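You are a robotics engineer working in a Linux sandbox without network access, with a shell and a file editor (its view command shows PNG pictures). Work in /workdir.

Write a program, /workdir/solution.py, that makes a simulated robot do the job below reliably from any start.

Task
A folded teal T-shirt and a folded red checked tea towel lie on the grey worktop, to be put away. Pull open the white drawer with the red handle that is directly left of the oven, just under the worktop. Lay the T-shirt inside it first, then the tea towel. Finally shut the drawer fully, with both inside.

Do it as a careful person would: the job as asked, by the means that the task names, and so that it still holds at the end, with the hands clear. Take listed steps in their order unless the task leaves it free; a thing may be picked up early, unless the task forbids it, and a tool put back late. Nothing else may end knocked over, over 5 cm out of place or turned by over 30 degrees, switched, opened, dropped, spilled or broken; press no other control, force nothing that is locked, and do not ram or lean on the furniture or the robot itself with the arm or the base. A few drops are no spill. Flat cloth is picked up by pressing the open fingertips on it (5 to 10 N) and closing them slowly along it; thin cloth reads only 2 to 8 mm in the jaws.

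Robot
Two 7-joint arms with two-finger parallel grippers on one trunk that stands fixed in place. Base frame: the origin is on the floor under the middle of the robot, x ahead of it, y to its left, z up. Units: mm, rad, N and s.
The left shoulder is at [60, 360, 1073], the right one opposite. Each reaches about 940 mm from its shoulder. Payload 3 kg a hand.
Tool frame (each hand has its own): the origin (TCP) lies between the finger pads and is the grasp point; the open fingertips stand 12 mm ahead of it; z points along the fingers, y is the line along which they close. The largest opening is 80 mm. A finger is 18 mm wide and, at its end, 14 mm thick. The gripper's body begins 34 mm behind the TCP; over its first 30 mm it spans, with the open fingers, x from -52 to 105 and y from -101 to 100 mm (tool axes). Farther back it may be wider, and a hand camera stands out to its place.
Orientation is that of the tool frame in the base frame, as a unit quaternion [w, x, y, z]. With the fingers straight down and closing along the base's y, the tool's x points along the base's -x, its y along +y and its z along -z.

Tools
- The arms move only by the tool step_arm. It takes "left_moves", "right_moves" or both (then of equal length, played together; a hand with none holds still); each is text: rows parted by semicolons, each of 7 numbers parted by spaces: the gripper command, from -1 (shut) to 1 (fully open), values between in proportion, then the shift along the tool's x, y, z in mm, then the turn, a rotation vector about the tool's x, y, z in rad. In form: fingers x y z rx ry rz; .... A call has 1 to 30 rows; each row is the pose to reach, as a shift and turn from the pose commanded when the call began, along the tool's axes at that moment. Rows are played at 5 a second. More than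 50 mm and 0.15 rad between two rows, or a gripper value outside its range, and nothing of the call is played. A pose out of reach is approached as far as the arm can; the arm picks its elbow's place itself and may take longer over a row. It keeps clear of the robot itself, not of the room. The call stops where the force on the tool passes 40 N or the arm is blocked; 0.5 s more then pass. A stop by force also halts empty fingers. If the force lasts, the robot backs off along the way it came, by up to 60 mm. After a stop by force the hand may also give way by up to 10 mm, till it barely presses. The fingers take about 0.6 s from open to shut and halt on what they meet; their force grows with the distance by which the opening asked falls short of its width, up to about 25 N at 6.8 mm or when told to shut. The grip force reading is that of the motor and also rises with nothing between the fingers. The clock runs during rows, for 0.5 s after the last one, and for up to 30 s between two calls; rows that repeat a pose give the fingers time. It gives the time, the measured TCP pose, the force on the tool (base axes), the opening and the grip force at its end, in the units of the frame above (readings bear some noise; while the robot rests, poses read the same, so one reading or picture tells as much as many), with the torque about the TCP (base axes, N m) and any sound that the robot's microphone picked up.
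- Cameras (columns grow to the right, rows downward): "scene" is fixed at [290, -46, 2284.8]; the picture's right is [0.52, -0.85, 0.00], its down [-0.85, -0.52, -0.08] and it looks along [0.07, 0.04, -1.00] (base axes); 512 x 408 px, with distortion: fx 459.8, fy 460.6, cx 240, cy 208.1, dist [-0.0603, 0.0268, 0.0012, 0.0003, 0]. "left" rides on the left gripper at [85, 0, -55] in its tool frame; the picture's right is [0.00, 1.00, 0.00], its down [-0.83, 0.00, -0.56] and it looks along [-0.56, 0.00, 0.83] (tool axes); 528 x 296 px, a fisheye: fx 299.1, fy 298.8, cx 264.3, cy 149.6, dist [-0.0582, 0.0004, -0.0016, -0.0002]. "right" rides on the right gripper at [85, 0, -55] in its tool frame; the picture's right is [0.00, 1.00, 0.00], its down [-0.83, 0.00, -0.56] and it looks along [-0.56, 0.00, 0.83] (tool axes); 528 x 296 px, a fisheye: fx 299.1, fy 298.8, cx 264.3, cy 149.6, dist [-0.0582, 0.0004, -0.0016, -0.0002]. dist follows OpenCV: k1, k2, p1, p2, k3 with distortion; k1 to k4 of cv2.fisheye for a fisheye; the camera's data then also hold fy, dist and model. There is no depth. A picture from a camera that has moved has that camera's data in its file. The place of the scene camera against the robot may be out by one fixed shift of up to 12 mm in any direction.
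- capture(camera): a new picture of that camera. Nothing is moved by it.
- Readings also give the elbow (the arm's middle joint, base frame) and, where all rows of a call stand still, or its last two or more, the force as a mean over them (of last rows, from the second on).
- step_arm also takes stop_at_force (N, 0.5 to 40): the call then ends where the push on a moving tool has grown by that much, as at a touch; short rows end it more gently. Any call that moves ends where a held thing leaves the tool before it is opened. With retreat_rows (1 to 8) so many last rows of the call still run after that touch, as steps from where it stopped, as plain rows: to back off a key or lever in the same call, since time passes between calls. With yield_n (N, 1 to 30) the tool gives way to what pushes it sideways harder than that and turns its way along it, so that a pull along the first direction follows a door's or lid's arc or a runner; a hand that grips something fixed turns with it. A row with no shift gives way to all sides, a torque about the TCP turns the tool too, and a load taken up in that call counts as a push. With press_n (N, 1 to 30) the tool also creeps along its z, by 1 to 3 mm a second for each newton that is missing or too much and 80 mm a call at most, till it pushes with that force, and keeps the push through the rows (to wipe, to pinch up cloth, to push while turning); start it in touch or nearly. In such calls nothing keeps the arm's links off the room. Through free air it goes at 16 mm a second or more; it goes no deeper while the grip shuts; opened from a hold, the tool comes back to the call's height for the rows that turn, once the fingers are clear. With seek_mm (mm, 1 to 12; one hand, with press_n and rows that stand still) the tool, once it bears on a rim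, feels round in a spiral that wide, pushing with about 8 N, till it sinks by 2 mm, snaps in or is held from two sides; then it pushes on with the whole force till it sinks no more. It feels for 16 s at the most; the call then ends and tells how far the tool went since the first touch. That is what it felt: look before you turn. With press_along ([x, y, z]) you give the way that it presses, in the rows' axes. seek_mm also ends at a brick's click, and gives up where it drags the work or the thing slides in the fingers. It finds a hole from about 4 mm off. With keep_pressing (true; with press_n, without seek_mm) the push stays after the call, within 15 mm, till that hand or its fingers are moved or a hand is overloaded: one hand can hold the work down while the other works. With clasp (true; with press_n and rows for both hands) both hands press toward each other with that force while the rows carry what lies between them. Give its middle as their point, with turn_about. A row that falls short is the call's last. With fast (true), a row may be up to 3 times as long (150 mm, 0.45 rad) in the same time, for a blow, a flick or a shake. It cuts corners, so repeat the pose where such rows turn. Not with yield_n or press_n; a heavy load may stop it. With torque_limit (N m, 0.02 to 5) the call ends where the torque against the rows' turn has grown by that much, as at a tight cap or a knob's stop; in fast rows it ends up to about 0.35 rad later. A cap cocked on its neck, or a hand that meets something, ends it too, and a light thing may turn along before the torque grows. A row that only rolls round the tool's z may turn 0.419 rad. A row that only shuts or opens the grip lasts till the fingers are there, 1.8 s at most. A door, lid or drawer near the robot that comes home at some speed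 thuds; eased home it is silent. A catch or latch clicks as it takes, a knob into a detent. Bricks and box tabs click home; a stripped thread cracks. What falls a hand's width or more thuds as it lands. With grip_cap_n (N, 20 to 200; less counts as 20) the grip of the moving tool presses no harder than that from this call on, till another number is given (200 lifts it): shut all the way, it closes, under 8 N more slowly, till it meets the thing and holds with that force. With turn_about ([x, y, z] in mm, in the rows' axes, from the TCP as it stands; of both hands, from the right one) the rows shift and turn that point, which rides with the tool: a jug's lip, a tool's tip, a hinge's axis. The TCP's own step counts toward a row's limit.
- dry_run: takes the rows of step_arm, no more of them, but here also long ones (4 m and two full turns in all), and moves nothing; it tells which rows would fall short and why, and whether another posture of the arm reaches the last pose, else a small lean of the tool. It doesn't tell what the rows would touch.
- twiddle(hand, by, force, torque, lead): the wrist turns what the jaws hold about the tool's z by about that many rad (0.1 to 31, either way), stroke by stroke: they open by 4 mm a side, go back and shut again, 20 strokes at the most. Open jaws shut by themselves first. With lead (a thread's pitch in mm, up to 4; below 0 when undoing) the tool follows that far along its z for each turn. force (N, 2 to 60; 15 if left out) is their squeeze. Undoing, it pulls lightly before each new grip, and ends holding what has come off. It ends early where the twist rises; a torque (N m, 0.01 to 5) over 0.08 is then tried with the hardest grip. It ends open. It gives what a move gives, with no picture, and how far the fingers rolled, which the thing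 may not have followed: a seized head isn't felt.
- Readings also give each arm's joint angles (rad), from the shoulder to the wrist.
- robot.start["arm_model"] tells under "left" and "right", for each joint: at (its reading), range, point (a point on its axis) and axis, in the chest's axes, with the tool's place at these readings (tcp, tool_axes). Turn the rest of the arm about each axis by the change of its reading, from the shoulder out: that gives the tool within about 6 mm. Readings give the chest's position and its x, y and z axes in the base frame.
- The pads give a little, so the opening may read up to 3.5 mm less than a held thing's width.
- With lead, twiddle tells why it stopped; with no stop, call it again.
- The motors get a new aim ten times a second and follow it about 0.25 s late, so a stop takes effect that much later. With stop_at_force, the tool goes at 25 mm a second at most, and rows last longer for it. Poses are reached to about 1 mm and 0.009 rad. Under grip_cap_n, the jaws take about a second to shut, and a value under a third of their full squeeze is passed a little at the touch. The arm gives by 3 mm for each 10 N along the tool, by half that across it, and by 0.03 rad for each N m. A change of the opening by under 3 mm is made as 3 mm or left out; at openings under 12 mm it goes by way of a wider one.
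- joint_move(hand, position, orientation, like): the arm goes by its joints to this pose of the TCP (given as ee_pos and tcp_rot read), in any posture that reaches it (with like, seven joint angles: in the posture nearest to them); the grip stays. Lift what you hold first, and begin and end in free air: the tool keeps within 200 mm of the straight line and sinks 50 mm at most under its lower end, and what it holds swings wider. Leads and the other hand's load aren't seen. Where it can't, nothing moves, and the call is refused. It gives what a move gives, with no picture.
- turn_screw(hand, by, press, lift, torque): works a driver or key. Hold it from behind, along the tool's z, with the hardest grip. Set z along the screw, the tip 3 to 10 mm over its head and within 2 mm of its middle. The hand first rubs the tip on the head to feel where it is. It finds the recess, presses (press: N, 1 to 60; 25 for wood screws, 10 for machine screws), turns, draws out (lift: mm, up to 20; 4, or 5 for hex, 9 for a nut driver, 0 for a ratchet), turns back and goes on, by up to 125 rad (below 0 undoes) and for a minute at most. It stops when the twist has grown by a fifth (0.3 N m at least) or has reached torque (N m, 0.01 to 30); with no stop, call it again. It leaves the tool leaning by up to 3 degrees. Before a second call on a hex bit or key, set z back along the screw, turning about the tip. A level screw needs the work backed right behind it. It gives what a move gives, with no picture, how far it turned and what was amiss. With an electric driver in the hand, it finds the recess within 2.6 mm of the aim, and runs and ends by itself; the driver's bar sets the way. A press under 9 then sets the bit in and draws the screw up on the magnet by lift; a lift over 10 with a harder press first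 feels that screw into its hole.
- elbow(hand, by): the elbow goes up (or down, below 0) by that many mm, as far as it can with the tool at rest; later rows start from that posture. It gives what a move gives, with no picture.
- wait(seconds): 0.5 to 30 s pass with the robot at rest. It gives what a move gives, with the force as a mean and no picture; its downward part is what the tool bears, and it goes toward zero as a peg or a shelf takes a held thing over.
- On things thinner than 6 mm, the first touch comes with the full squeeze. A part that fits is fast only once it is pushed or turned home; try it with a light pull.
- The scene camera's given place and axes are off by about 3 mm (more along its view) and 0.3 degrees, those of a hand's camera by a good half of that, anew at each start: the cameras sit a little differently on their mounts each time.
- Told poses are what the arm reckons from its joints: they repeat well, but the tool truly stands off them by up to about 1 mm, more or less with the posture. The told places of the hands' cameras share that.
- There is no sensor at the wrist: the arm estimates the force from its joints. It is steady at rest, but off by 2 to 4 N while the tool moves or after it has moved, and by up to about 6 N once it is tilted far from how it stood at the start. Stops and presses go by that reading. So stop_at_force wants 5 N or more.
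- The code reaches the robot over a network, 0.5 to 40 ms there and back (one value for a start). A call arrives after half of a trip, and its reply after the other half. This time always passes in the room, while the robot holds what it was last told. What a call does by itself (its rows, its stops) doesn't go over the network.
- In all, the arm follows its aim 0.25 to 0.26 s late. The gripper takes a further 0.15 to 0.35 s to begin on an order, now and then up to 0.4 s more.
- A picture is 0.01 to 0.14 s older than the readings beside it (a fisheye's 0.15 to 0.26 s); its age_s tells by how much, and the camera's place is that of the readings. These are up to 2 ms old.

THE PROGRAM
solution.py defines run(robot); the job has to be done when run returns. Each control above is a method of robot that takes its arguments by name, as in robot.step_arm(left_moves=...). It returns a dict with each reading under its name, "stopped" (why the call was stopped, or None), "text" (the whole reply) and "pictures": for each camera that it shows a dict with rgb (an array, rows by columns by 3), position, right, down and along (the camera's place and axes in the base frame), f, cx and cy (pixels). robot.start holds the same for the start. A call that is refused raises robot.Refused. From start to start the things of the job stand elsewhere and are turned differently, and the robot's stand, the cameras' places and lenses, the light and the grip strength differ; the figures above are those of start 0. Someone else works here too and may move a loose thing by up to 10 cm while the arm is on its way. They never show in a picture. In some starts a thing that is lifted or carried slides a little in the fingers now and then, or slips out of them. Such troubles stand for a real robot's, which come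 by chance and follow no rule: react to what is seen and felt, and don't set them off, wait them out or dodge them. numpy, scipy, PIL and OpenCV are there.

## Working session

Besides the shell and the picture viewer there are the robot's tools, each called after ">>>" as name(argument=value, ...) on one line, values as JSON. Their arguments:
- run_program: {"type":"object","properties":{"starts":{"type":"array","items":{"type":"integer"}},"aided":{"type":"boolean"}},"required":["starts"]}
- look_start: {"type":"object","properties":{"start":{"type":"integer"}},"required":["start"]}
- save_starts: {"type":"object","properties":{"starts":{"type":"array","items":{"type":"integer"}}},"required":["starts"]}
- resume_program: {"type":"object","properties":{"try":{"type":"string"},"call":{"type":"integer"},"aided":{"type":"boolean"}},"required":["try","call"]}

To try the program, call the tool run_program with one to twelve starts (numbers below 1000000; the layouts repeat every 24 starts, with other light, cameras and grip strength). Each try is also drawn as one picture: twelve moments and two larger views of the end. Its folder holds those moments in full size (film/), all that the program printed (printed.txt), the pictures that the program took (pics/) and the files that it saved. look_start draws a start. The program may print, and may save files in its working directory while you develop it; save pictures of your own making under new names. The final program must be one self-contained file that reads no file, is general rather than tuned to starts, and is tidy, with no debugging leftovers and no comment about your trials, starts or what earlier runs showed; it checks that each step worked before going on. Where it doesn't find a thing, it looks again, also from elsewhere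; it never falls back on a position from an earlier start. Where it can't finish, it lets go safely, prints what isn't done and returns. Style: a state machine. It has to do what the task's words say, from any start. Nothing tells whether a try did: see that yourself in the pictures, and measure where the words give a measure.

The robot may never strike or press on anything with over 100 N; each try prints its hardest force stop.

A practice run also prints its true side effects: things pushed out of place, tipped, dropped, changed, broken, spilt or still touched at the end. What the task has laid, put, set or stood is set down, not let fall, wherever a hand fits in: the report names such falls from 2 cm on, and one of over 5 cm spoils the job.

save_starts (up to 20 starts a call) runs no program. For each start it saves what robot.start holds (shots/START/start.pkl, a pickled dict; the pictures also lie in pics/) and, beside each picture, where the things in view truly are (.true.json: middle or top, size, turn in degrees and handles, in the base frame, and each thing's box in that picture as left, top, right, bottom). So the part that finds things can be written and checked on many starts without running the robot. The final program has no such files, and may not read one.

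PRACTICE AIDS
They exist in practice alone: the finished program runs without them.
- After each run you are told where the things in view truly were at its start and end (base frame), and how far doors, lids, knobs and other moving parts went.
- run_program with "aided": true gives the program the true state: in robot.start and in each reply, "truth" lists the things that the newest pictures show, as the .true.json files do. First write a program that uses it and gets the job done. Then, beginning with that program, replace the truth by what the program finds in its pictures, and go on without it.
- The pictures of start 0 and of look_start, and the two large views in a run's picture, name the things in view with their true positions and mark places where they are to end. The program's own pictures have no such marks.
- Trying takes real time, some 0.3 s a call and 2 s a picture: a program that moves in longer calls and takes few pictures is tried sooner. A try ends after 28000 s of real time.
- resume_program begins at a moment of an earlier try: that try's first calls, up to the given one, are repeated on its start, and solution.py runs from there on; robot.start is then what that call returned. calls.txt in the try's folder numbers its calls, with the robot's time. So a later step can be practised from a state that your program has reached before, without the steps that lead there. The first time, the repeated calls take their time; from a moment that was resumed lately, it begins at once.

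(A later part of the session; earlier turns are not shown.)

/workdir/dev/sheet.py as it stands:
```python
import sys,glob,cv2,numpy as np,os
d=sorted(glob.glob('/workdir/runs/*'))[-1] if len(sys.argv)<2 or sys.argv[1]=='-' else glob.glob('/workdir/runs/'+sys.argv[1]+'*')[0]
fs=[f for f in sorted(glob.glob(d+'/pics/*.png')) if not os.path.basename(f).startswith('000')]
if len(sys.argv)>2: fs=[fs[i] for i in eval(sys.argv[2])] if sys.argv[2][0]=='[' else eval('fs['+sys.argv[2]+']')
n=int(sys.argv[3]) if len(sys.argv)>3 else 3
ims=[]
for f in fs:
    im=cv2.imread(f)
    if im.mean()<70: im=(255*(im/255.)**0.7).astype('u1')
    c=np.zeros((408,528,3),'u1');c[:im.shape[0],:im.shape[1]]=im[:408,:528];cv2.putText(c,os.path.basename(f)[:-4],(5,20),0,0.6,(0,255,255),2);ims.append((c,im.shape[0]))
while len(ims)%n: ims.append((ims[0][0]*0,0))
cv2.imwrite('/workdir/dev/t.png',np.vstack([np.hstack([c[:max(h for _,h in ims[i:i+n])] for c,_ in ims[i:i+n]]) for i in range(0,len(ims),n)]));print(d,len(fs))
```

>>> run_program(starts=[18,19,13,1], aided=true)

```text
start 18: the program ran to its end; ended at 91 s after 46 calls; force stops 0; side effects: none; picture: runs/007_start18/film.png
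truly, at the start (base frame, mm): cooker side drawer middle [758.0, -80.0, 778.0], slid to 0.0 (shut 0.0, open 405.0); t-shirt middle [738.0, 182.0, 903.0], its own corners (two of the hem, then the upper outer ends) [[924.0, 137.0, 898.0], [926.0, 226.0, 898.0], [774.0, 116.0, 903.0], [785.0, 246.0, 899.0]], the middle of its top edge [893.0, 181.0, 896.0], 28% lying open; tea towel middle [750.0, -179.0, 893.0], its own corners [[583.0, -64.0, 891.0], [585.0, -69.0, 893.0], [592.0, -68.0, 894.0], [596.0, -68.0, 896.0]], 27% lying open; oven mode dial middle [543.0, -390.0, 807.0], turned to 0.0 degrees (shut 0.0, open 270.0); hob power key middle [644.0, -530.0, 896.0], slid to -0.0 (shut 0.0, open 2.0); hob minus key middle [644.0, -570.0, 896.0], slid to -0.0 (shut 0.0, open 2.0); hob plus key middle [644.0, -610.0, 896.0], slid to -0.0 (shut 0.0, open 2.0)
truly, at the end (base frame, mm): cooker side drawer middle [758.0, -80.0, 778.0], slid to -0.0 (shut 0.0, open 405.0); t-shirt middle [702.0, -79.0, 774.0], its own corners (two of the hem, then the upper outer ends) [[858.0, -148.0, 751.0], [851.0, 23.0, 775.0], [774.0, -51.0, 755.0], [784.0, -99.0, 756.0]], the middle of its top edge [844.0, -64.0, 752.0], 22% lying open; tea towel middle [735.0, -54.0, 790.0], its own corners [[609.0, 34.0, 849.0], [607.0, 29.0, 846.0], [606.0, 29.0, 847.0], [606.0, 23.0, 852.0]], 22% lying open; oven mode dial middle [543.0, -390.0, 807.0], turned to 0.0 degrees (shut 0.0, open 270.0); hob power key middle [644.0, -530.0, 896.0], slid to -0.0 (shut 0.0, open 2.0); hob minus key middle [644.0, -570.0, 896.0], slid to -0.0 (shut 0.0, open 2.0); moka pot lid middle [804.0, -608.0, 1087.0], turned to -0.0 degrees (shut 0.0, open 105.0); moka pot top middle [798.0, -631.0, 1034.0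], turned -105.0 degrees
truly, parts that move: cooker side drawer slides from 0 (shut) to 405 (open) mm: 0 at the start, 0 to 368.8 on the way, -0 at the end; oven mode dial turns from 0 (shut) to 270 (open) degrees: 0 at the start, 0 to 0 on the way, 0 at the end; hob power key slides from 0 (shut) to 2 (open) mm: -0 at the start, -0 to -0 on the way, -0 at the end; hob minus key slides from 0 (shut) to 2 (open) mm: -0 at the start, -0 to -0 on the way, -0 at the end; hob plus key slides from 0 (shut) to 2 (open) mm: -0 at the start, -0 to -0 on the way, -0 at the end; hob one zone key slides from 0 (shut) to 2 (open) mm: -0 at the start, -0 to -0 on the way, -0 at the end; cooker side door turns from 0 (shut) to 92 (open) degrees: 0 at the start, 0 to 0 on the way, 0 at the end; moka pot lid turns from 0 (shut) to 105 (open) degrees: -0 at the start, -0 to -0 on the way, -0 at the end
7 
lift t-shirt [656,183,1176] corners [[598,50,1314],[756,57,1099],[752,319,1100],[594,308,1318]] top 1321.0 open 0.11 own [[666,137,953],[676,251,968],[673,156,1138],[657,195,1102]]
touch t-shirt [498,-76,992] corners [[465,-217,1057],[564,-228,896],[566,76,903],[449,67,845]] top 1159.0 open 0.11 own [[504,-146,766],[500,25,794],[516,-81,936],[502,-77,911]]
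[16] down t=45.7 left p=[258   0 843] F=[  2 -12   0] w=8.3 g=25.9 
[16] down t=45.7 right p=[ 259 -161  842] F=[-1 10  1] w=7.9 g=32.2 
down t-shirt [337,-75,788] corners [[238,-220,820],[484,-215,763],[485,49,779],[234,64,828]] top 887.0 open 0.21 own [[489,-144,756],[486,24,778],[404,-49,755],[414,-98,756]]
end t-shirt [334,-78,776] corners [[215,-215,814],[484,-216,762],[484,50,780],[215,51,796]] top 855.0 open 0.23 own [[489,-146,753],[486,25,779],[405,-50,755],[415,-99,757]]
[25] above t=55.5 left p=[ 614 -109  924] F=[-1 -1  2] w=79.9 g=0.0 
[25] above t=55.5 right p=[ 614 -253  925] F=[0 0 2] w=79.6 g=0.1 
[26] press t=57.8 left p=[ 615 -114  907] F=[-2  3  8] w=79.9 g=0.1 
[26] press t=57.8 right p=[ 613 -249  913] F=[-1  0  2] w=79.6 g=0.0 
[27] closed t=60.5 left p=[ 615 -117  907] F=[-2 -1  8] w=6.5 g=36.0 
[27] closed t=60.5 right p=[ 614 -246  908] F=[-1 -1  7] w=4.7 g=35.8 
[29] lift t=63.5 left p=[ 624 -111 1263] F=[  1 -11  -2] w=6.1 g=36.2 
[29] lift t=63.5 right p=[ 624 -249 1267] F=[-2 10  1] w=4.7 g=36.0 
lift tea towel [647,-160,1130] corners [[629,-295,1256],[691,-262,971],[672,-37,990],[620,-51,1092]] top 1274.0 open 0.07 own [[626,-66,1243],[620,-74,1246],[611,-72,1251],[605,-77,1252]]
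touch tea towel [486,-56,979] corners [[505,-190,1091],[505,65,843],[467,67,865],[434,-146,940]] top 1138.0 open 0.05 own [[475,36,1107],[472,27,1112],[463,25,1122],[462,21,1123]]
[33] down t=70.2 left p=[259 -12 844] F=[  0 -25  -2] w=5.8 g=36.1 
[33] down t=70.2 right p=[ 260 -151  844] F=[ 0 26  3] w=4.3 g=36.5 
down tea towel [367,-55,793] corners [[249,-194,836],[509,-160,772],[519,59,780],[248,35,844]] top 873.0 open 0.21 own [[248,35,844],[244,26,849],[243,23,863],[245,20,863]]
SHORT left 10 0.03 
end tea towel [367,-54,790] corners [[258,-192,837],[510,-161,772],[519,60,780],[241,35,849]] top 854.0 open 0.22 own [[241,35,849],[239,29,846],[237,29,847],[237,23,852]]
[42] regrip t=80.6 left p=[155 -80 810] F=[-1  1  2] w=10.1 g=35.8 
[43] push t=84.9 left p=[502 -80 809] F=[-3 -3  1] w=10.4 g=36.1 
[44] shut t=86.8 left p=[524 -80 809] F=[-13   1   4] w=10.4 g=36.7 
real 841.4425439834595

start 19: the program ran to its end; ended at 91 s after 46 calls; force stops 0; side effects: none; picture: runs/007_start19/film.png
truly, at the start (base frame, mm): cooker side drawer middle [758.0, -130.0, 778.0], slid to 0.0 (shut 0.0, open 405.0); t-shirt middle [738.0, 132.0, 903.0], its own corners (two of the hem, then the upper outer ends) [[924.0, 87.0, 898.0], [926.0, 176.0, 898.0], [774.0, 66.0, 903.0], [785.0, 197.0, 899.0]], the middle of its top edge [893.0, 131.0, 896.0], 28% lying open; tea towel middle [750.0, -228.0, 893.0], its own corners [[583.0, -114.0, 891.0], [585.0, -119.0, 893.0], [592.0, -118.0, 894.0], [596.0, -118.0, 896.0]], 27% lying open; hob power key middle [644.0, -580.0, 896.0], slid to -0.0 (shut 0.0, open 2.0); oven mode dial middle [544.0, -440.0, 807.0], turned to 0.0 degrees (shut 0.0, open 270.0); hob minus key middle [644.0, -620.0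, 896.0], slid to -0.0 (shut 0.0, open 2.0); hob plus key middle [644.0, -660.0, 896.0], slid to -0.0 (shut 0.0, open 2.0); moka pot top middle [799.0, -589.0, 1034.0], turned -105.0 degrees; moka pot lid middle [804.0, -565.0, 1087.0], turned to -0.0 degrees (shut 0.0, open 105.0); hob one zone key middle [644.0, -720.0, 896.0], slid to -0.0 (shut 0.0, open 2.0); moka pot middle [805.0, -565.0, 940.0], turned -105.0 degrees; hob two zone key middle [644.0, -760.0, 896.0], slid to -0.0 (shut 0.0, open 2.0); hob three zone key middle [644.0, -800.0, 896.0], slid to -0.0 (shut 0.0, open 2.0); oven temperature dial middle [544.0, -780.0, 807.0], turned to 0.0 degrees (shut 0.0, open 260.0); hob four zone key middle [644.0, -840.0, 896.0], slid to -0.0 (shut 0.0, open 2.0)
truly, at the end (base frame, mm): cooker side drawer middle [758.0, -130.0, 778.0], slid to 0.0 (shut 0.0, open 405.0); t-shirt middle [709.0, -132.0, 771.0], its own corners (two of the hem, then the upper outer ends) [[837.0, -204.0, 751.0], [866.0, -86.0, 755.0], [786.0, -122.0, 755.0], [821.0, -181.0, 765.0]], the middle of its top edge [850.0, -115.0, 767.0], 22% lying open; tea towel middle [733.0, -154.0, 792.0], its own corners [[658.0, -156.0, 763.0], [606.0, -44.0, 822.0], [608.0, -41.0, 822.0], [610.0, -39.0, 823.0]], 20% lying open; oven mode dial middle [544.0, -440.0, 807.0], turned to 0.0 degrees (shut 0.0, open 270.0); hob power key middle [644.0, -580.0, 896.0], slid to -0.0 (shut 0.0, open 2.0); hob minus key middle [644.0, -620.0, 896.0], slid to -0.0 (shut 0.0, open 2.0); hob plus key middle [644.0, -660.0, 896.0], slid to -0.0 (shut 0.0, open 2.0); moka pot lid middle [804.0, -565.0, 1087.0], turned to -0.0 degrees (shut 0.0, open 105.0); moka pot top middle [799.0, -589.0, 1034.0],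 turned -105.0 degrees; moka pot middle [805.0, -565.0, 940.0], turned -105.0 degrees
truly, parts that move: cooker side drawer slides from 0 (shut) to 405 (open) mm: 0 at the start, 0 to 366.8 on the way, 0 at the end; hob power key slides from 0 (shut) to 2 (open) mm: -0 at the start, -0 to -0 on the way, -0 at the end; oven mode dial turns from 0 (shut) to 270 (open) degrees: 0 at the start, 0 to 0 on the way, 0 at the end; hob minus key slides from 0 (shut) to 2 (open) mm: -0 at the start, -0 to -0 on the way, -0 at the end; hob plus key slides from 0 (shut) to 2 (open) mm: -0 at the start, -0 to -0 on the way, -0 at the end; moka pot lid turns from 0 (shut) to 105 (open) degrees: -0 at the start, -0 to -0 on the way, -0 at the end; hob one zone key slides from 0 (shut) to 2 (open) mm: -0 at the start, -0 to -0 on the way, -0 at the end; hob two zone key slides from 0 (shut) to 2 (open) mm: -0 at the start, -0 to -0 on the way, -0 at the end
 open 0.12 own [[643,81,932],[673,163,945],[670,119,1105],[655,133,1075]]
touch t-shirt [500,-128,973] corners [[451,-274,801],[585,-257,895],[581,4,893],[466,6,1032]] top 1145.0 open 0.1 own [[491,-216,751],[495,-88,756],[501,-131,908],[491,-135,882]]
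[16] down t=43.3 left p=[260 -50 841] F=[ 0 -2  1] w=8.1 g=14.7 
[16] down t=43.3 right p=[ 259 -211  841] F=[ 1  0 -1] w=7.8 g=10.7 
down t-shirt [344,-130,784] corners [[234,-272,802],[497,-264,770],[502,-11,763],[229,5,815]] top 872.0 open 0.21 own [[471,-203,753],[498,-90,761],[420,-122,756],[453,-181,776]]
end t-shirt [344,-132,774] corners [[218,-270,789],[497,-267,762],[502,-10,761],[218,1,800]] top 853.0 open 0.23 own [[473,-204,752],[500,-89,759],[420,-122,755],[456,-181,772]]
[25] above t=52.3 left p=[ 624 -159  925] F=[ 0  1 -1] w=80.0 g=0.0 
[25] above t=52.3 right p=[ 623 -301  924] F=[ 1 -2 -1] w=80.0 g=0.2 
[26] press t=54.6 left p=[ 625 -165  907] F=[-1  4  4] w=80.0 g=0.0 
[26] press t=54.6 right p=[ 624 -295  906] F=[-2 -4  9] w=80.0 g=0.4 
STOP stopped in row 4 (right hand): the held thing left the tool; the comma
[27] closed t=58.2 left p=[ 626 -168  908] F=[-1  1  0] w=7.8 g=13.8 
[27] closed t=58.2 right p=[ 624 -293  908] F=[ 0 -1  2] w=14.6 g=1.2 
[29] lift t=61.1 left p=[ 633 -160 1268] F=[-1 -5 -2] w=5.3 g=5.5 
[29] lift t=61.1 right p=[ 634 -300 1268] F=[ 2  5 -1] w=7.1 g=21.0 
lift tea towel [661,-246,1137] corners [[626,-345,1274],[724,-369,1013],[662,-125,1242],[621,-127,1257]] top 1287.0 open 0.07 own [[628,-273,1148],[637,-129,1243],[633,-121,1249],[621,-127,1257]]
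touch tea towel [488,-148,984] corners [[484,-264,969],[557,-233,898],[493,-21,1104],[449,-62,837]] top 1148.0 open 0.06 own [[466,-189,988],[482,-28,1095],[481,-20,1103],[483,-22,1118]]
[33] down t=68.8 left p=[259 -56 842] F=[ 0 -5  0] w=5.3 g=5.8 
[33] down t=68.8 right p=[ 261 -202  841] F=[0 4 0] w=6.8 g=20.3 
down tea towel [364,-150,801] corners [[510,-270,794],[510,-55,783],[253,-24,827],[256,-247,824]] top 871.0 open 0.2 own [[294,-153,771],[251,-29,817],[253,-24,827],[253,-24,837]]
SHORT left 109 0.09 
end tea towel [366,-154,792] corners [[510,-273,784],[510,-55,784],[240,-40,822],[245,-253,834]] top 842.0 open 0.2 own [[291,-155,763],[239,-44,822],[240,-40,822],[243,-39,824]]
[42] regrip t=80.6 left p=[ 158 -131  809] F=[1 0 1] w=10.2 g=26.2 
[43] push t=84.9 left p=[ 501 -131  808] F=[-7 -5 -1] w=10.2 g=26.1 
[44] shut t=87.0 left p=[ 525 -131  808] F=[-13  -2  -2] w=10.2 g=26.3 
real 817.3297946453094

start 13: the program ran to its end; ended at 105 s after 48 calls; force stops 1, the hardest at 40 N; side effects: none; picture: runs/007_start13/film.png
truly, at the start (base frame, mm): cooker side drawer middle [858.0, 20.0, 778.0], slid to 0.0 (shut 0.0, open 405.0); t-shirt middle [838.0, 282.0, 903.0], its own corners (two of the hem, then the upper outer ends) [[1024.0, 237.0, 898.0], [1026.0, 326.0, 898.0], [874.0, 216.0, 903.0], [885.0, 346.0, 899.0]], the middle of its top edge [993.0, 281.0, 896.0], 28% lying open; tea towel middle [850.0, -79.0, 893.0], its own corners [[683.0, 35.0, 891.0], [685.0, 31.0, 893.0], [692.0, 32.0, 894.0], [696.0, 32.0, 896.0]], 27% lying open; oven mode dial middle [644.0, -290.0, 807.0], turned to -0.0 degrees (shut 0.0, open 270.0); hob power key middle [744.0, -430.0, 896.0], slid to -0.0 (shut 0.0, open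 2.0); hob minus key middle [744.0, -470.0, 896.0], slid to -0.0 (shut 0.0, open 2.0); hob plus key middle [744.0, -510.0, 896.0], slid to -0.0 (shut 0.0, open 2.0); hob one zone key middle [744.0, -570.0, 896.0], slid to -0.0 (shut 0.0, open 2.0); moka pot top middle [898.0, -439.0, 1034.0], turned -105.0 degrees; moka pot middle [905.0, -415.0, 940.0], turned -105.0 degrees; moka pot lid middle [904.0, -416.0, 1087.0], turned to -0.0 degrees (shut 0.0, open 105.0); hob two zone key middle [744.0, -610.0, 896.0], slid to -0.0 (shut 0.0, open 2.0); oven temperature dial middle [643.0, -630.0, 807.0], turned to -0.0 degrees (shut 0.0, open 260.0); hob three zone key middle [744.0, -650.0, 896.0], slid to -0.0 (shut 0.0, open 2.0); hob four zone key middle [744.0, -690.0, 896.0], slid to -0.0 (shut 0.0, open 2.0)
truly, at the end (base frame, mm): cooker side drawer middle [459.0, 20.0, 778.0], slid to 398.9 (shut 0.0, open 405.0); t-shirt middle [408.0, 23.0, 769.0], its own corners (two of the hem, then the upper outer ends) [[588.0, -68.0, 751.0], [578.0, 90.0, 753.0], [468.0, 29.0, 759.0], [487.0, 23.0, 754.0]], the middle of its top edge [550.0, 44.0, 755.0], 24% lying open; cooker side drawer top [522.0, 20.0, 749.0], turned -90.0 degrees; tea towel middle [464.0, 8.0, 784.0], its own corners [[564.0, -120.0, 830.0], [320.0, 110.0, 837.0], [320.0, 112.0, 842.0], [305.0, 103.0, 838.0]], 24% lying open
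truly, parts that move: cooker side drawer slides from 0 (shut) to 405 (open) mm: 0 at the start, 0 to 399.8 on the way, 398.9 at the end; oven mode dial turns from 0 (shut) to 270 (open) degrees: -0 at the start, -0 to -0 on the way, -0 at the end; hob power key slides from 0 (shut) to 2 (open) mm: -0 at the start, -0 to -0 on the way, -0 at the end; hob minus key slides from 0 (shut) to 2 (open) mm: -0 at the start, -0 to -0 on the way, -0 at the end; hob plus key slides from 0 (shut) to 2 (open) mm: -0 at the start, -0 to -0 on the way, -0 at the end; hob one zone key slides from 0 (shut) to 2 (open) mm: -0 at the start, -0 to -0 on the way, -0 at the end; moka pot lid turns from 0 (shut) to 105 (open) degrees: -0 at the start, -0 to -0 on the way, -0 at the end; hob two zone key slides from 0 (shut) to 2 (open) mm: -0 at the start, -0 to -0 on the way, -0 at the end
1312]] top 1321.0 open 0.11 own [[743,243,940],[771,326,957],[741,267,1114],[733,302,1092]]
touch t-shirt [597,25,978] corners [[566,-124,756],[656,-134,891],[642,192,912],[543,162,794]] top 1145.0 open 0.09 own [[584,-56,751],[590,80,767],[601,11,918],[592,31,896]]
[16] down t=41.7 left p=[327 100 843] F=[ 1 -4  1] w=7.3 g=39.7 
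[16] down t=41.7 right p=[328 -61 842] F=[ 1  5 -1] w=8.1 g=20.7 
down t-shirt [412,25,782] corners [[309,-120,826],[588,-124,778],[555,164,769],[298,156,814]] top 879.0 open 0.23 own [[582,-65,751],[576,89,759],[468,30,759],[487,24,754]]
end t-shirt [409,23,771] corners [[287,-123,789],[588,-124,778],[555,164,769],[296,165,794]] top 848.0 open 0.24 own [[582,-65,751],[576,89,759],[468,29,759],[487,23,754]]
[25] above t=51.0 left p=[703  -6 924] F=[0 0 1] w=79.9 g=0.1 
[25] above t=51.0 right p=[ 703 -153  924] F=[-1  0 -1] w=79.9 g=0.2 
[26] press t=53.4 left p=[704 -12 909] F=[-2  4  8] w=79.9 g=0.0 
[26] press t=53.4 right p=[ 704 -147  908] F=[-4 -2  7] w=79.9 g=0.1 
[27] closed t=60.9 left p=[705 -15 908] F=[-1 -4 10] w=5.4 g=4.5 
[27] closed t=60.9 right p=[ 705 -145  914] F=[ 2  4 10] w=3.2 g=42.0 
[29] lift t=63.9 left p=[ 713  -10 1264] F=[-2 -4 -1] w=3.2 g=42.2 
[29] lift t=63.9 right p=[ 713 -150 1264] F=[0 5 0] w=2.7 g=42.0 
lift tea towel [739,-90,1098] corners [[751,-227,1009],[830,-178,979],[734,30,1163],[676,-32,936]] top 1272.0 open 0.09 own [[751,-227,1009],[713,24,1256],[713,28,1256],[697,12,1272]]
touch tea towel [581,13,951] corners [[568,-106,911],[625,-80,848],[589,130,1051],[543,128,829]] top 1139.0 open 0.08 own [[593,-119,867],[580,124,1118],[579,129,1119],[573,108,1139]]
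[33] down t=72.7 left p=[328  89 842] F=[  0 -25   1] w=3.2 g=41.7 
[33] down t=72.7 right p=[329 -50 843] F=[ 0 25  0] w=3.0 g=42.4 
down tea towel [461,9,791] corners [[338,-96,827],[612,-76,793],[577,136,775],[327,129,847]] top 865.0 open 0.23 own [[564,-119,830],[325,125,845],[327,129,847],[327,106,865]]
SHORT left 8 0.04 
end tea towel [464,8,784] corners [[323,-84,832],[617,-78,785],[578,136,772],[305,103,838]] top 842.0 open 0.24 own [[564,-120,830],[320,110,837],[320,112,842],[305,103,838]]
SHORT right 247 0.32 
[42] regrip t=83.0 right p=[ 296  -49 1034] F=[-2  2  1] w=0.0 g=32.8 
SHORT right 301 0.93 
[43] push t=84.7 right p=[338 -22 946] F=[-1  1 -1] w=0.0 g=32.3 
STOP stopped in row 10 (right hand): the force on the tool passed its limit
[46] shut t=101.2 right p=[578  13 833] F=[-2  0  2] w=4.1 g=0.0 
real 744.822484254837

start 1: the program ran to its end; ended at 93 s after 46 calls; force stops 0; side effects: none; picture: runs/007_start1/film.png
truly, at the start (base frame, mm): cooker side drawer middle [808.0, 70.0, 778.0], slid to 0.0 (shut 0.0, open 405.0); t-shirt middle [788.0, 332.0, 903.0], its own corners (two of the hem, then the upper outer ends) [[974.0, 287.0, 898.0], [976.0, 376.0, 898.0], [824.0, 266.0, 903.0], [835.0, 396.0, 899.0]], the middle of its top edge [943.0, 331.0, 896.0], 28% lying open; tea towel middle [800.0, -29.0, 893.0], its own corners [[633.0, 86.0, 891.0], [635.0, 81.0, 893.0], [642.0, 82.0, 894.0], [646.0, 82.0, 896.0]], 27% lying open; oven mode dial middle [594.0, -240.0, 807.0], turned to -0.0 degrees (shut 0.0, open 270.0); hob power key middle [694.0, -380.0, 896.0], slid to -0.0 (shut 0.0, open 2.0); hob minus key middle [694.0, -420.0, 896.0], slid to -0.0 (shut 0.0, open 2.0); hob plus key middle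 [694.0, -460.0, 896.0], slid to -0.0 (shut 0.0, open 2.0); moka pot top middle [848.0, -389.0, 1034.0], turned -105.0 degrees; moka pot middle [855.0, -365.0, 940.0], turned -105.0 degrees; hob one zone key middle [694.0, -520.0, 896.0], slid to -0.0 (shut 0.0, open 2.0)
truly, at the end (base frame, mm): cooker side drawer middle [808.0, 70.0, 778.0], slid to 0.0 (shut 0.0, open 405.0); t-shirt middle [788.0, 332.0, 903.0], its own corners (two of the hem, then the upper outer ends) [[974.0, 287.0, 898.0], [976.0, 376.0, 898.0], [823.0, 266.0, 903.0], [835.0, 396.0, 899.0]], the middle of its top edge [943.0, 332.0, 896.0], 28% lying open; tea towel middle [739.0, 76.0, 763.0], its own corners [[724.0, 96.0, 755.0], [653.0, 185.0, 750.0], [649.0, 194.0, 750.0], [634.0, 192.0, 750.0]], 19% lying open
truly, parts that move: cooker side drawer slides from 0 (shut) to 405 (open) mm: 0 at the start, 0 to 398.9 on the way, 0 at the end; oven mode dial turns from 0 (shut) to 270 (open) degrees: -0 at the start, -0 to -0 on the way, -0 at the end; hob power key slides from 0 (shut) to 2 (open) mm: -0 at the start, -0 to -0 on the way, -0 at the end; hob minus key slides from 0 (shut) to 2 (open) mm: -0 at the start, -0 to -0 on the way, -0 at the end; hob plus key slides from 0 (shut) to 2 (open) mm: -0 at the start, -0 to -0 on the way, -0 at the end; hob one zone key slides from 0 (shut) to 2 (open) mm: -0 at the start, -0 to -0 on the way, -0 at the end; cooker side door turns from 0 (shut) to 92 (open) degrees: 0 at the start, 0 to 0 on the way, 0 at the end; dishwasher start button slides from 0 (shut) to 2 (open) mm: -0 at the start, -0 to -0 on the way, -0 at the end
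=[ 673  253 1299] F=[0 2 2] w=0.0 g=24.2 
lift t-shirt [788,332,903] corners [[638,192,918],[978,186,892],[978,476,892],[638,468,915]] top 946.0 open 0.28 own [[974,287,898],[976,376,898],[823,266,903],[835,396,899]]
touch t-shirt [788,332,903] corners [[638,192,918],[978,186,892],[978,476,892],[638,468,915]] top 946.0 open 0.28 own [[974,287,898],[976,376,898],[823,266,903],[835,396,899]]
[16] down t=39.3 left p=[277 150 840] F=[ 2  1 -2] w=0.0 g=22.2 
[16] down t=39.3 right p=[278 -11 840] F=[0 0 1] w=0.0 g=23.7 
down t-shirt [788,332,903] corners [[638,192,918],[978,186,892],[978,476,892],[638,468,915]] top 946.0 open 0.28 own [[974,287,898],[976,376,898],[823,266,903],[835,396,899]]
end t-shirt [788,332,903] corners [[638,192,918],[978,186,892],[978,476,892],[638,468,915]] top 946.0 open 0.28 own [[974,287,898],[976,376,898],[823,266,903],[835,396,899]]
[25] above t=48.7 left p=[693  41 924] F=[ 2 -1  0] w=79.8 g=0.0 
[25] above t=48.7 right p=[ 694 -102  924] F=[ 1  2 -1] w=80.0 g=0.2 
[26] press t=51.0 left p=[694  35 908] F=[1 1 8] w=79.9 g=0.4 
[26] press t=51.0 right p=[694 -96 908] F=[1 0 6] w=79.9 g=0.0 
[27] closed t=59.9 left p=[694  33 908] F=[ 5 -3 10] w=4.6 g=31.2 
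[27] closed t=59.9 right p=[694 -95 909] F=[0 2 9] w=7.0 g=12.3 
SHORT left 9 0.01 
[29] lift t=63.0 left p=[ 703   38 1262] F=[  0 -10   0] w=4.4 g=31.6 
[29] lift t=63.0 right p=[ 702  -98 1265] F=[0 9 1] w=6.5 g=10.7 
lift tea towel [722,-33,1159] corners [[694,-140,1267],[788,-135,1026],[735,81,1244],[691,81,1261]] top 1279.0 open 0.06 own [[686,27,1141],[711,72,1200],[710,77,1218],[711,76,1229]]
touch tea towel [545,69,1011] corners [[521,-45,1080],[610,-25,891],[549,186,1094],[503,165,879]] top 1137.0 open 0.06 own [[509,116,980],[528,176,1057],[524,179,1080],[520,175,1088]]
[33] down t=70.8 left p=[280 144 843] F=[  3 -13  -2] w=4.2 g=30.9 
[33] down t=70.8 right p=[279  -3 842] F=[ 1 15  2] w=6.4 g=10.3 
down tea towel [348,73,783] corners [[260,-41,822],[490,-32,768],[467,186,761],[250,185,815]] top 863.0 open 0.17 own [[323,96,753],[276,184,782],[250,185,815],[249,180,825]]
end tea towel [340,76,763] corners [[235,-27,780],[487,-33,768],[469,186,759],[235,192,750]] top 798.0 open 0.19 own [[326,97,755],[254,185,750],[250,195,750],[235,192,750]]
[42] regrip t=82.3 right p=[174  68 810] F=[-1 -2  4] w=10.3 g=31.6 
[43] push t=86.8 right p=[553  68 808] F=[-2 -1  4] w=10.3 g=30.8 
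[44] shut t=88.7 right p=[575  69 808] F=[-12 -11   4] w=10.3 g=30.9 
real 499.5026454925537
```

```bash
cd /workdir/dev; ls ../runs; python3 sheet.py 007_start18 : 4
```

```text
003_start0
004_start0
005_start18
006_start0
006_start18
007_start1
007_start13
007_start18
007_start19
/workdir/runs/007_start18 14
```

View /workdir/dev/t.png

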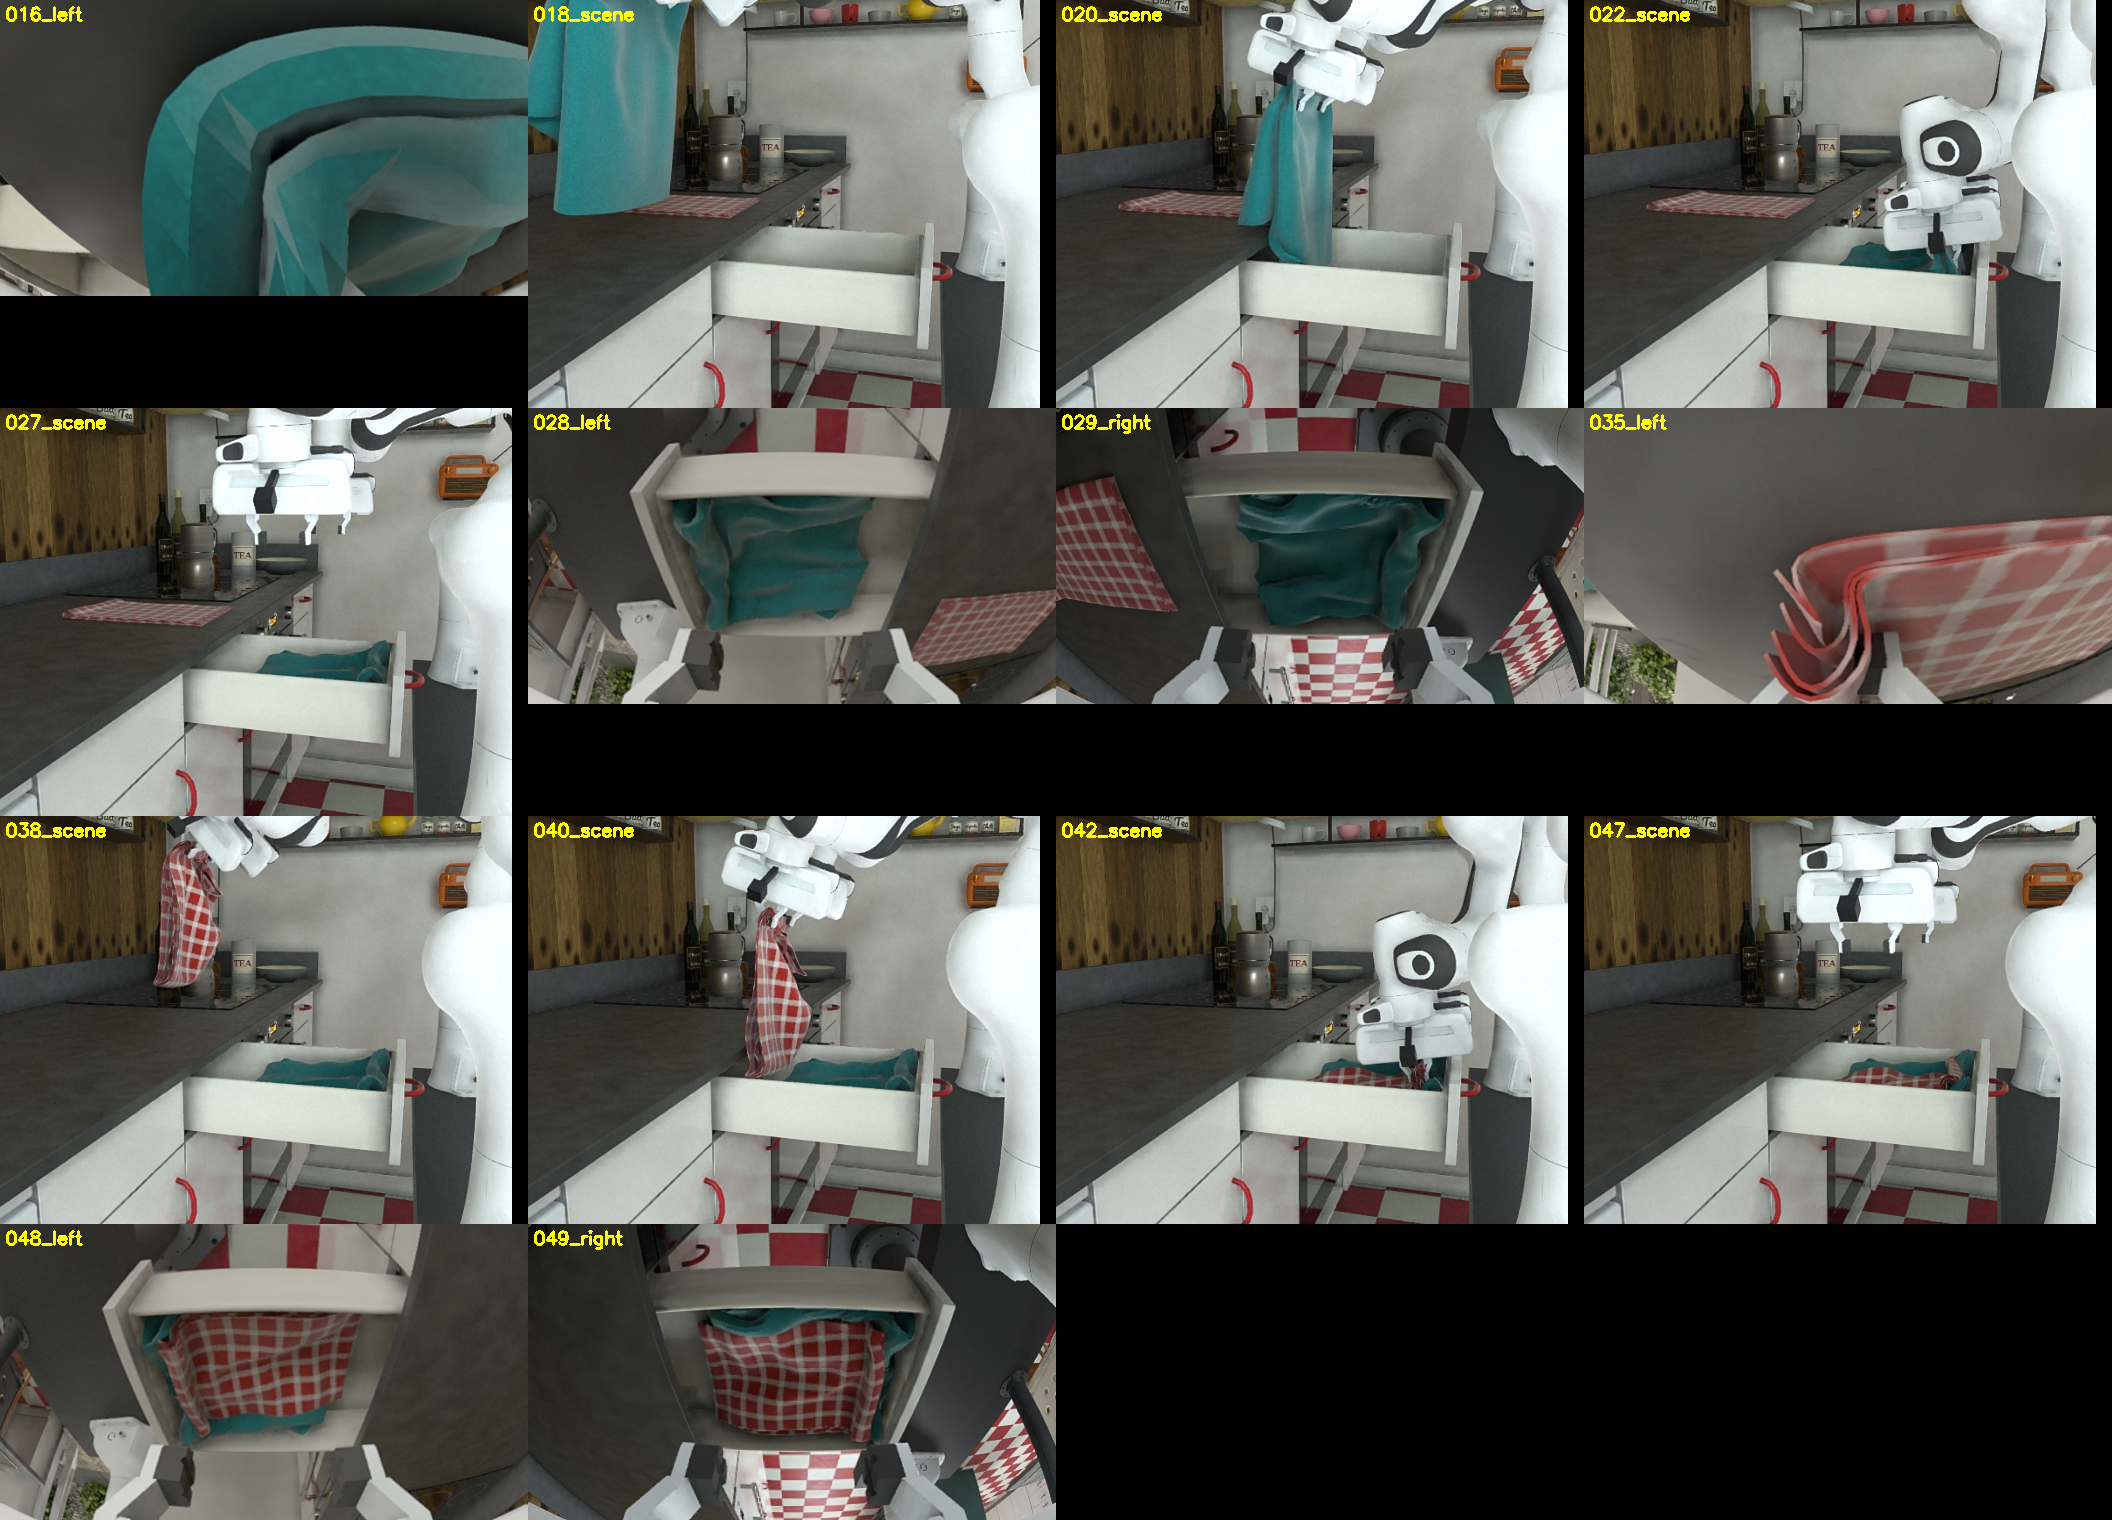

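```bash
cd /workdir/runs; for s in 18 19 13 1; do echo == $s; head -14 007_start$s/printed.txt | grep -v "^lift\|^touch"| cut -c1-120; done; cd ../dev; python3 - <<'E'
import glob,cv2,numpy as np
rows=[]
for s in [19,13,1]:
    fs=[f for f in sorted(glob.glob(f'../runs/007_start{s}/pics/*.png')) if '/000' not in f and 'scene' not in f]
    rows.append(np.hstack([(255*(cv2.imread(fs[i])/255.)**0.75).astype('u1') for i in (2,3,5)]))
cv2.imwrite('t.png',np.vstack(rows))
E
```

```text
== 18
[4] open t=15.2 left p=[154 -80 810] F=[ 4  0 13] w=10.1 g=36.0 
[8] above t=27.2 left p=[610 262 934] F=[-1 -1  0] w=79.9 g=0.1 
[8] above t=27.2 right p=[610 101 934] F=[0 0 1] w=79.9 g=0.1 
[9] press t=29.5 left p=[612 256 917] F=[-1 -1  1] w=79.9 g=0.0 
[9] press t=29.5 right p=[612 105 918] F=[ 0 -1  1] w=79.9 g=0.1 
[10] closed t=34.4 left p=[614 253 914] F=[-2 -2 12] w=10.1 g=33.0 
[10] closed t=34.4 right p=[614 111 913] F=[-2  1  9] w=9.4 g=36.1 
[12] lift t=37.4 left p=[ 621  259 1295] F=[-1 -5 -2] w=8.6 g=26.8 
[12] lift t=37.4 right p=[ 621  101 1295] F=[0 3 0] w=8.3 g=32.7 
[16] down t=45.7 left p=[258   0 843] F=[  2 -12   0] w=8.3 g=25.9 
[16] down t=45.7 right p=[ 259 -161  842] F=[-1 10  1] w=7.9 g=32.2 
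down t-shirt [337,-75,788] corners [[238,-220,820],[484,-215,763],[485,49,779],[234,64,828]] top 887.0 open 0.21 own [[4
== 19
[4] open t=14.6 left p=[ 156 -131  810] F=[ 6 -1  3] w=10.2 g=26.0 
[8] above t=26.2 left p=[620 211 934] F=[-1  0  0] w=80.0 g=0.1 
[8] above t=26.2 right p=[621  51 933] F=[ 1 -3  2] w=80.0 g=0.1 
[9] press t=28.5 left p=[621 206 918] F=[-1  2  2] w=80.0 g=0.0 
[9] press t=28.5 right p=[622  54 922] F=[ 1 -2  1] w=80.0 g=0.1 
STOP stopped in row 3 (right hand): the held thing left the tool; the comma
[10] closed t=31.4 left p=[624 202 913] F=[-3  0  1] w=32.5 g=2.4 
[10] closed t=31.4 right p=[624  60 914] F=[ 0 -2  4] w=30.1 g=3.7 
[12] lift t=34.3 left p=[ 631  212 1299] F=[-1  1 -3] w=8.4 g=15.6 
[12] lift t=34.3 right p=[ 632   51 1298] F=[ 2 -1  0] w=8.1 g=11.5 
[16] down t=43.3 left p=[260 -50 841] F=[ 0 -2  1] w=8.1 g=14.7 
[16] down t=43.3 right p=[ 259 -211  841] F=[ 1  0 -1] w=7.8 g=10.7 
== 13
[4] open t=14.5 right p=[224  19 808] F=[ 3 -2  5] w=10.3 g=41.9 
[8] above t=25.1 left p=[702 361 934] F=[0 0 0] w=79.9 g=0.1 
[8] above t=25.1 right p=[703 200 933] F=[-2 -1  2] w=79.9 g=0.1 
[9] press t=27.4 left p=[705 355 917] F=[0 2 1] w=79.9 g=0.1 
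[9] press t=27.4 right p=[705 205 920] F=[-2  1  2] w=79.9 g=0.0 
STOP stopped in row 3 (left hand): the held thing left the tool; the comman
[10] closed t=30.2 left p=[707 352 912] F=[0 0 2] w=32.9 g=4.8 
[10] closed t=30.2 right p=[708 208 914] F=[-1  1  4] w=31.3 g=2.1 
[12] lift t=33.4 left p=[ 715  362 1299] F=[ 0 -1 -1] w=7.8 g=40.5 
[12] lift t=33.4 right p=[ 713  202 1299] F=[0 2 0] w=8.4 g=22.3 
[16] down t=41.7 left p=[327 100 843] F=[ 1 -4  1] w=7.3 g=39.7 
[16] down t=41.7 right p=[328 -61 842] F=[ 1  5 -1] w=8.1 g=20.7 
== 1
[4] open t=14.1 right p=[174  69 810] F=[ 3 -1  6] w=10.2 g=30.9 
[8] above t=24.0 left p=[663 411 934] F=[ 3 -1 -2] w=80.0 g=0.1 
[8] above t=24.0 right p=[664 250 934] F=[0 0 0] w=80.0 g=0.0 
[9] press t=25.0 left p=[662 408 926] F=[2 0 0] w=80.0 g=0.0 
[9] press t=25.0 right p=[664 251 928] F=[1 1 0] w=80.0 g=0.2 
[10] closed t=26.7 left p=[664 404 917] F=[0 1 1] w=47.4 g=1.2 
[10] closed t=26.7 right p=[663 252 923] F=[0 1 2] w=47.2 g=0.7 
[12] lift t=29.9 left p=[ 674  413 1299] F=[-1 -4  0] w=0.0 g=22.1 
[12] lift t=29.9 right p=[ 673  253 1299] F=[0 2 2] w=0.0 g=24.2 
[16] down t=39.3 left p=[277 150 840] F=[ 2  1 -2] w=0.0 g=22.2 
[16] down t=39.3 right p=[278 -11 840] F=[0 0 1] w=0.0 g=23.7 
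down t-shirt [788,332,903] corners [[638,192,918],[978,186,892],[978,476,892],[638,468,915]] top 946.0 open 0.28 own [[9
```

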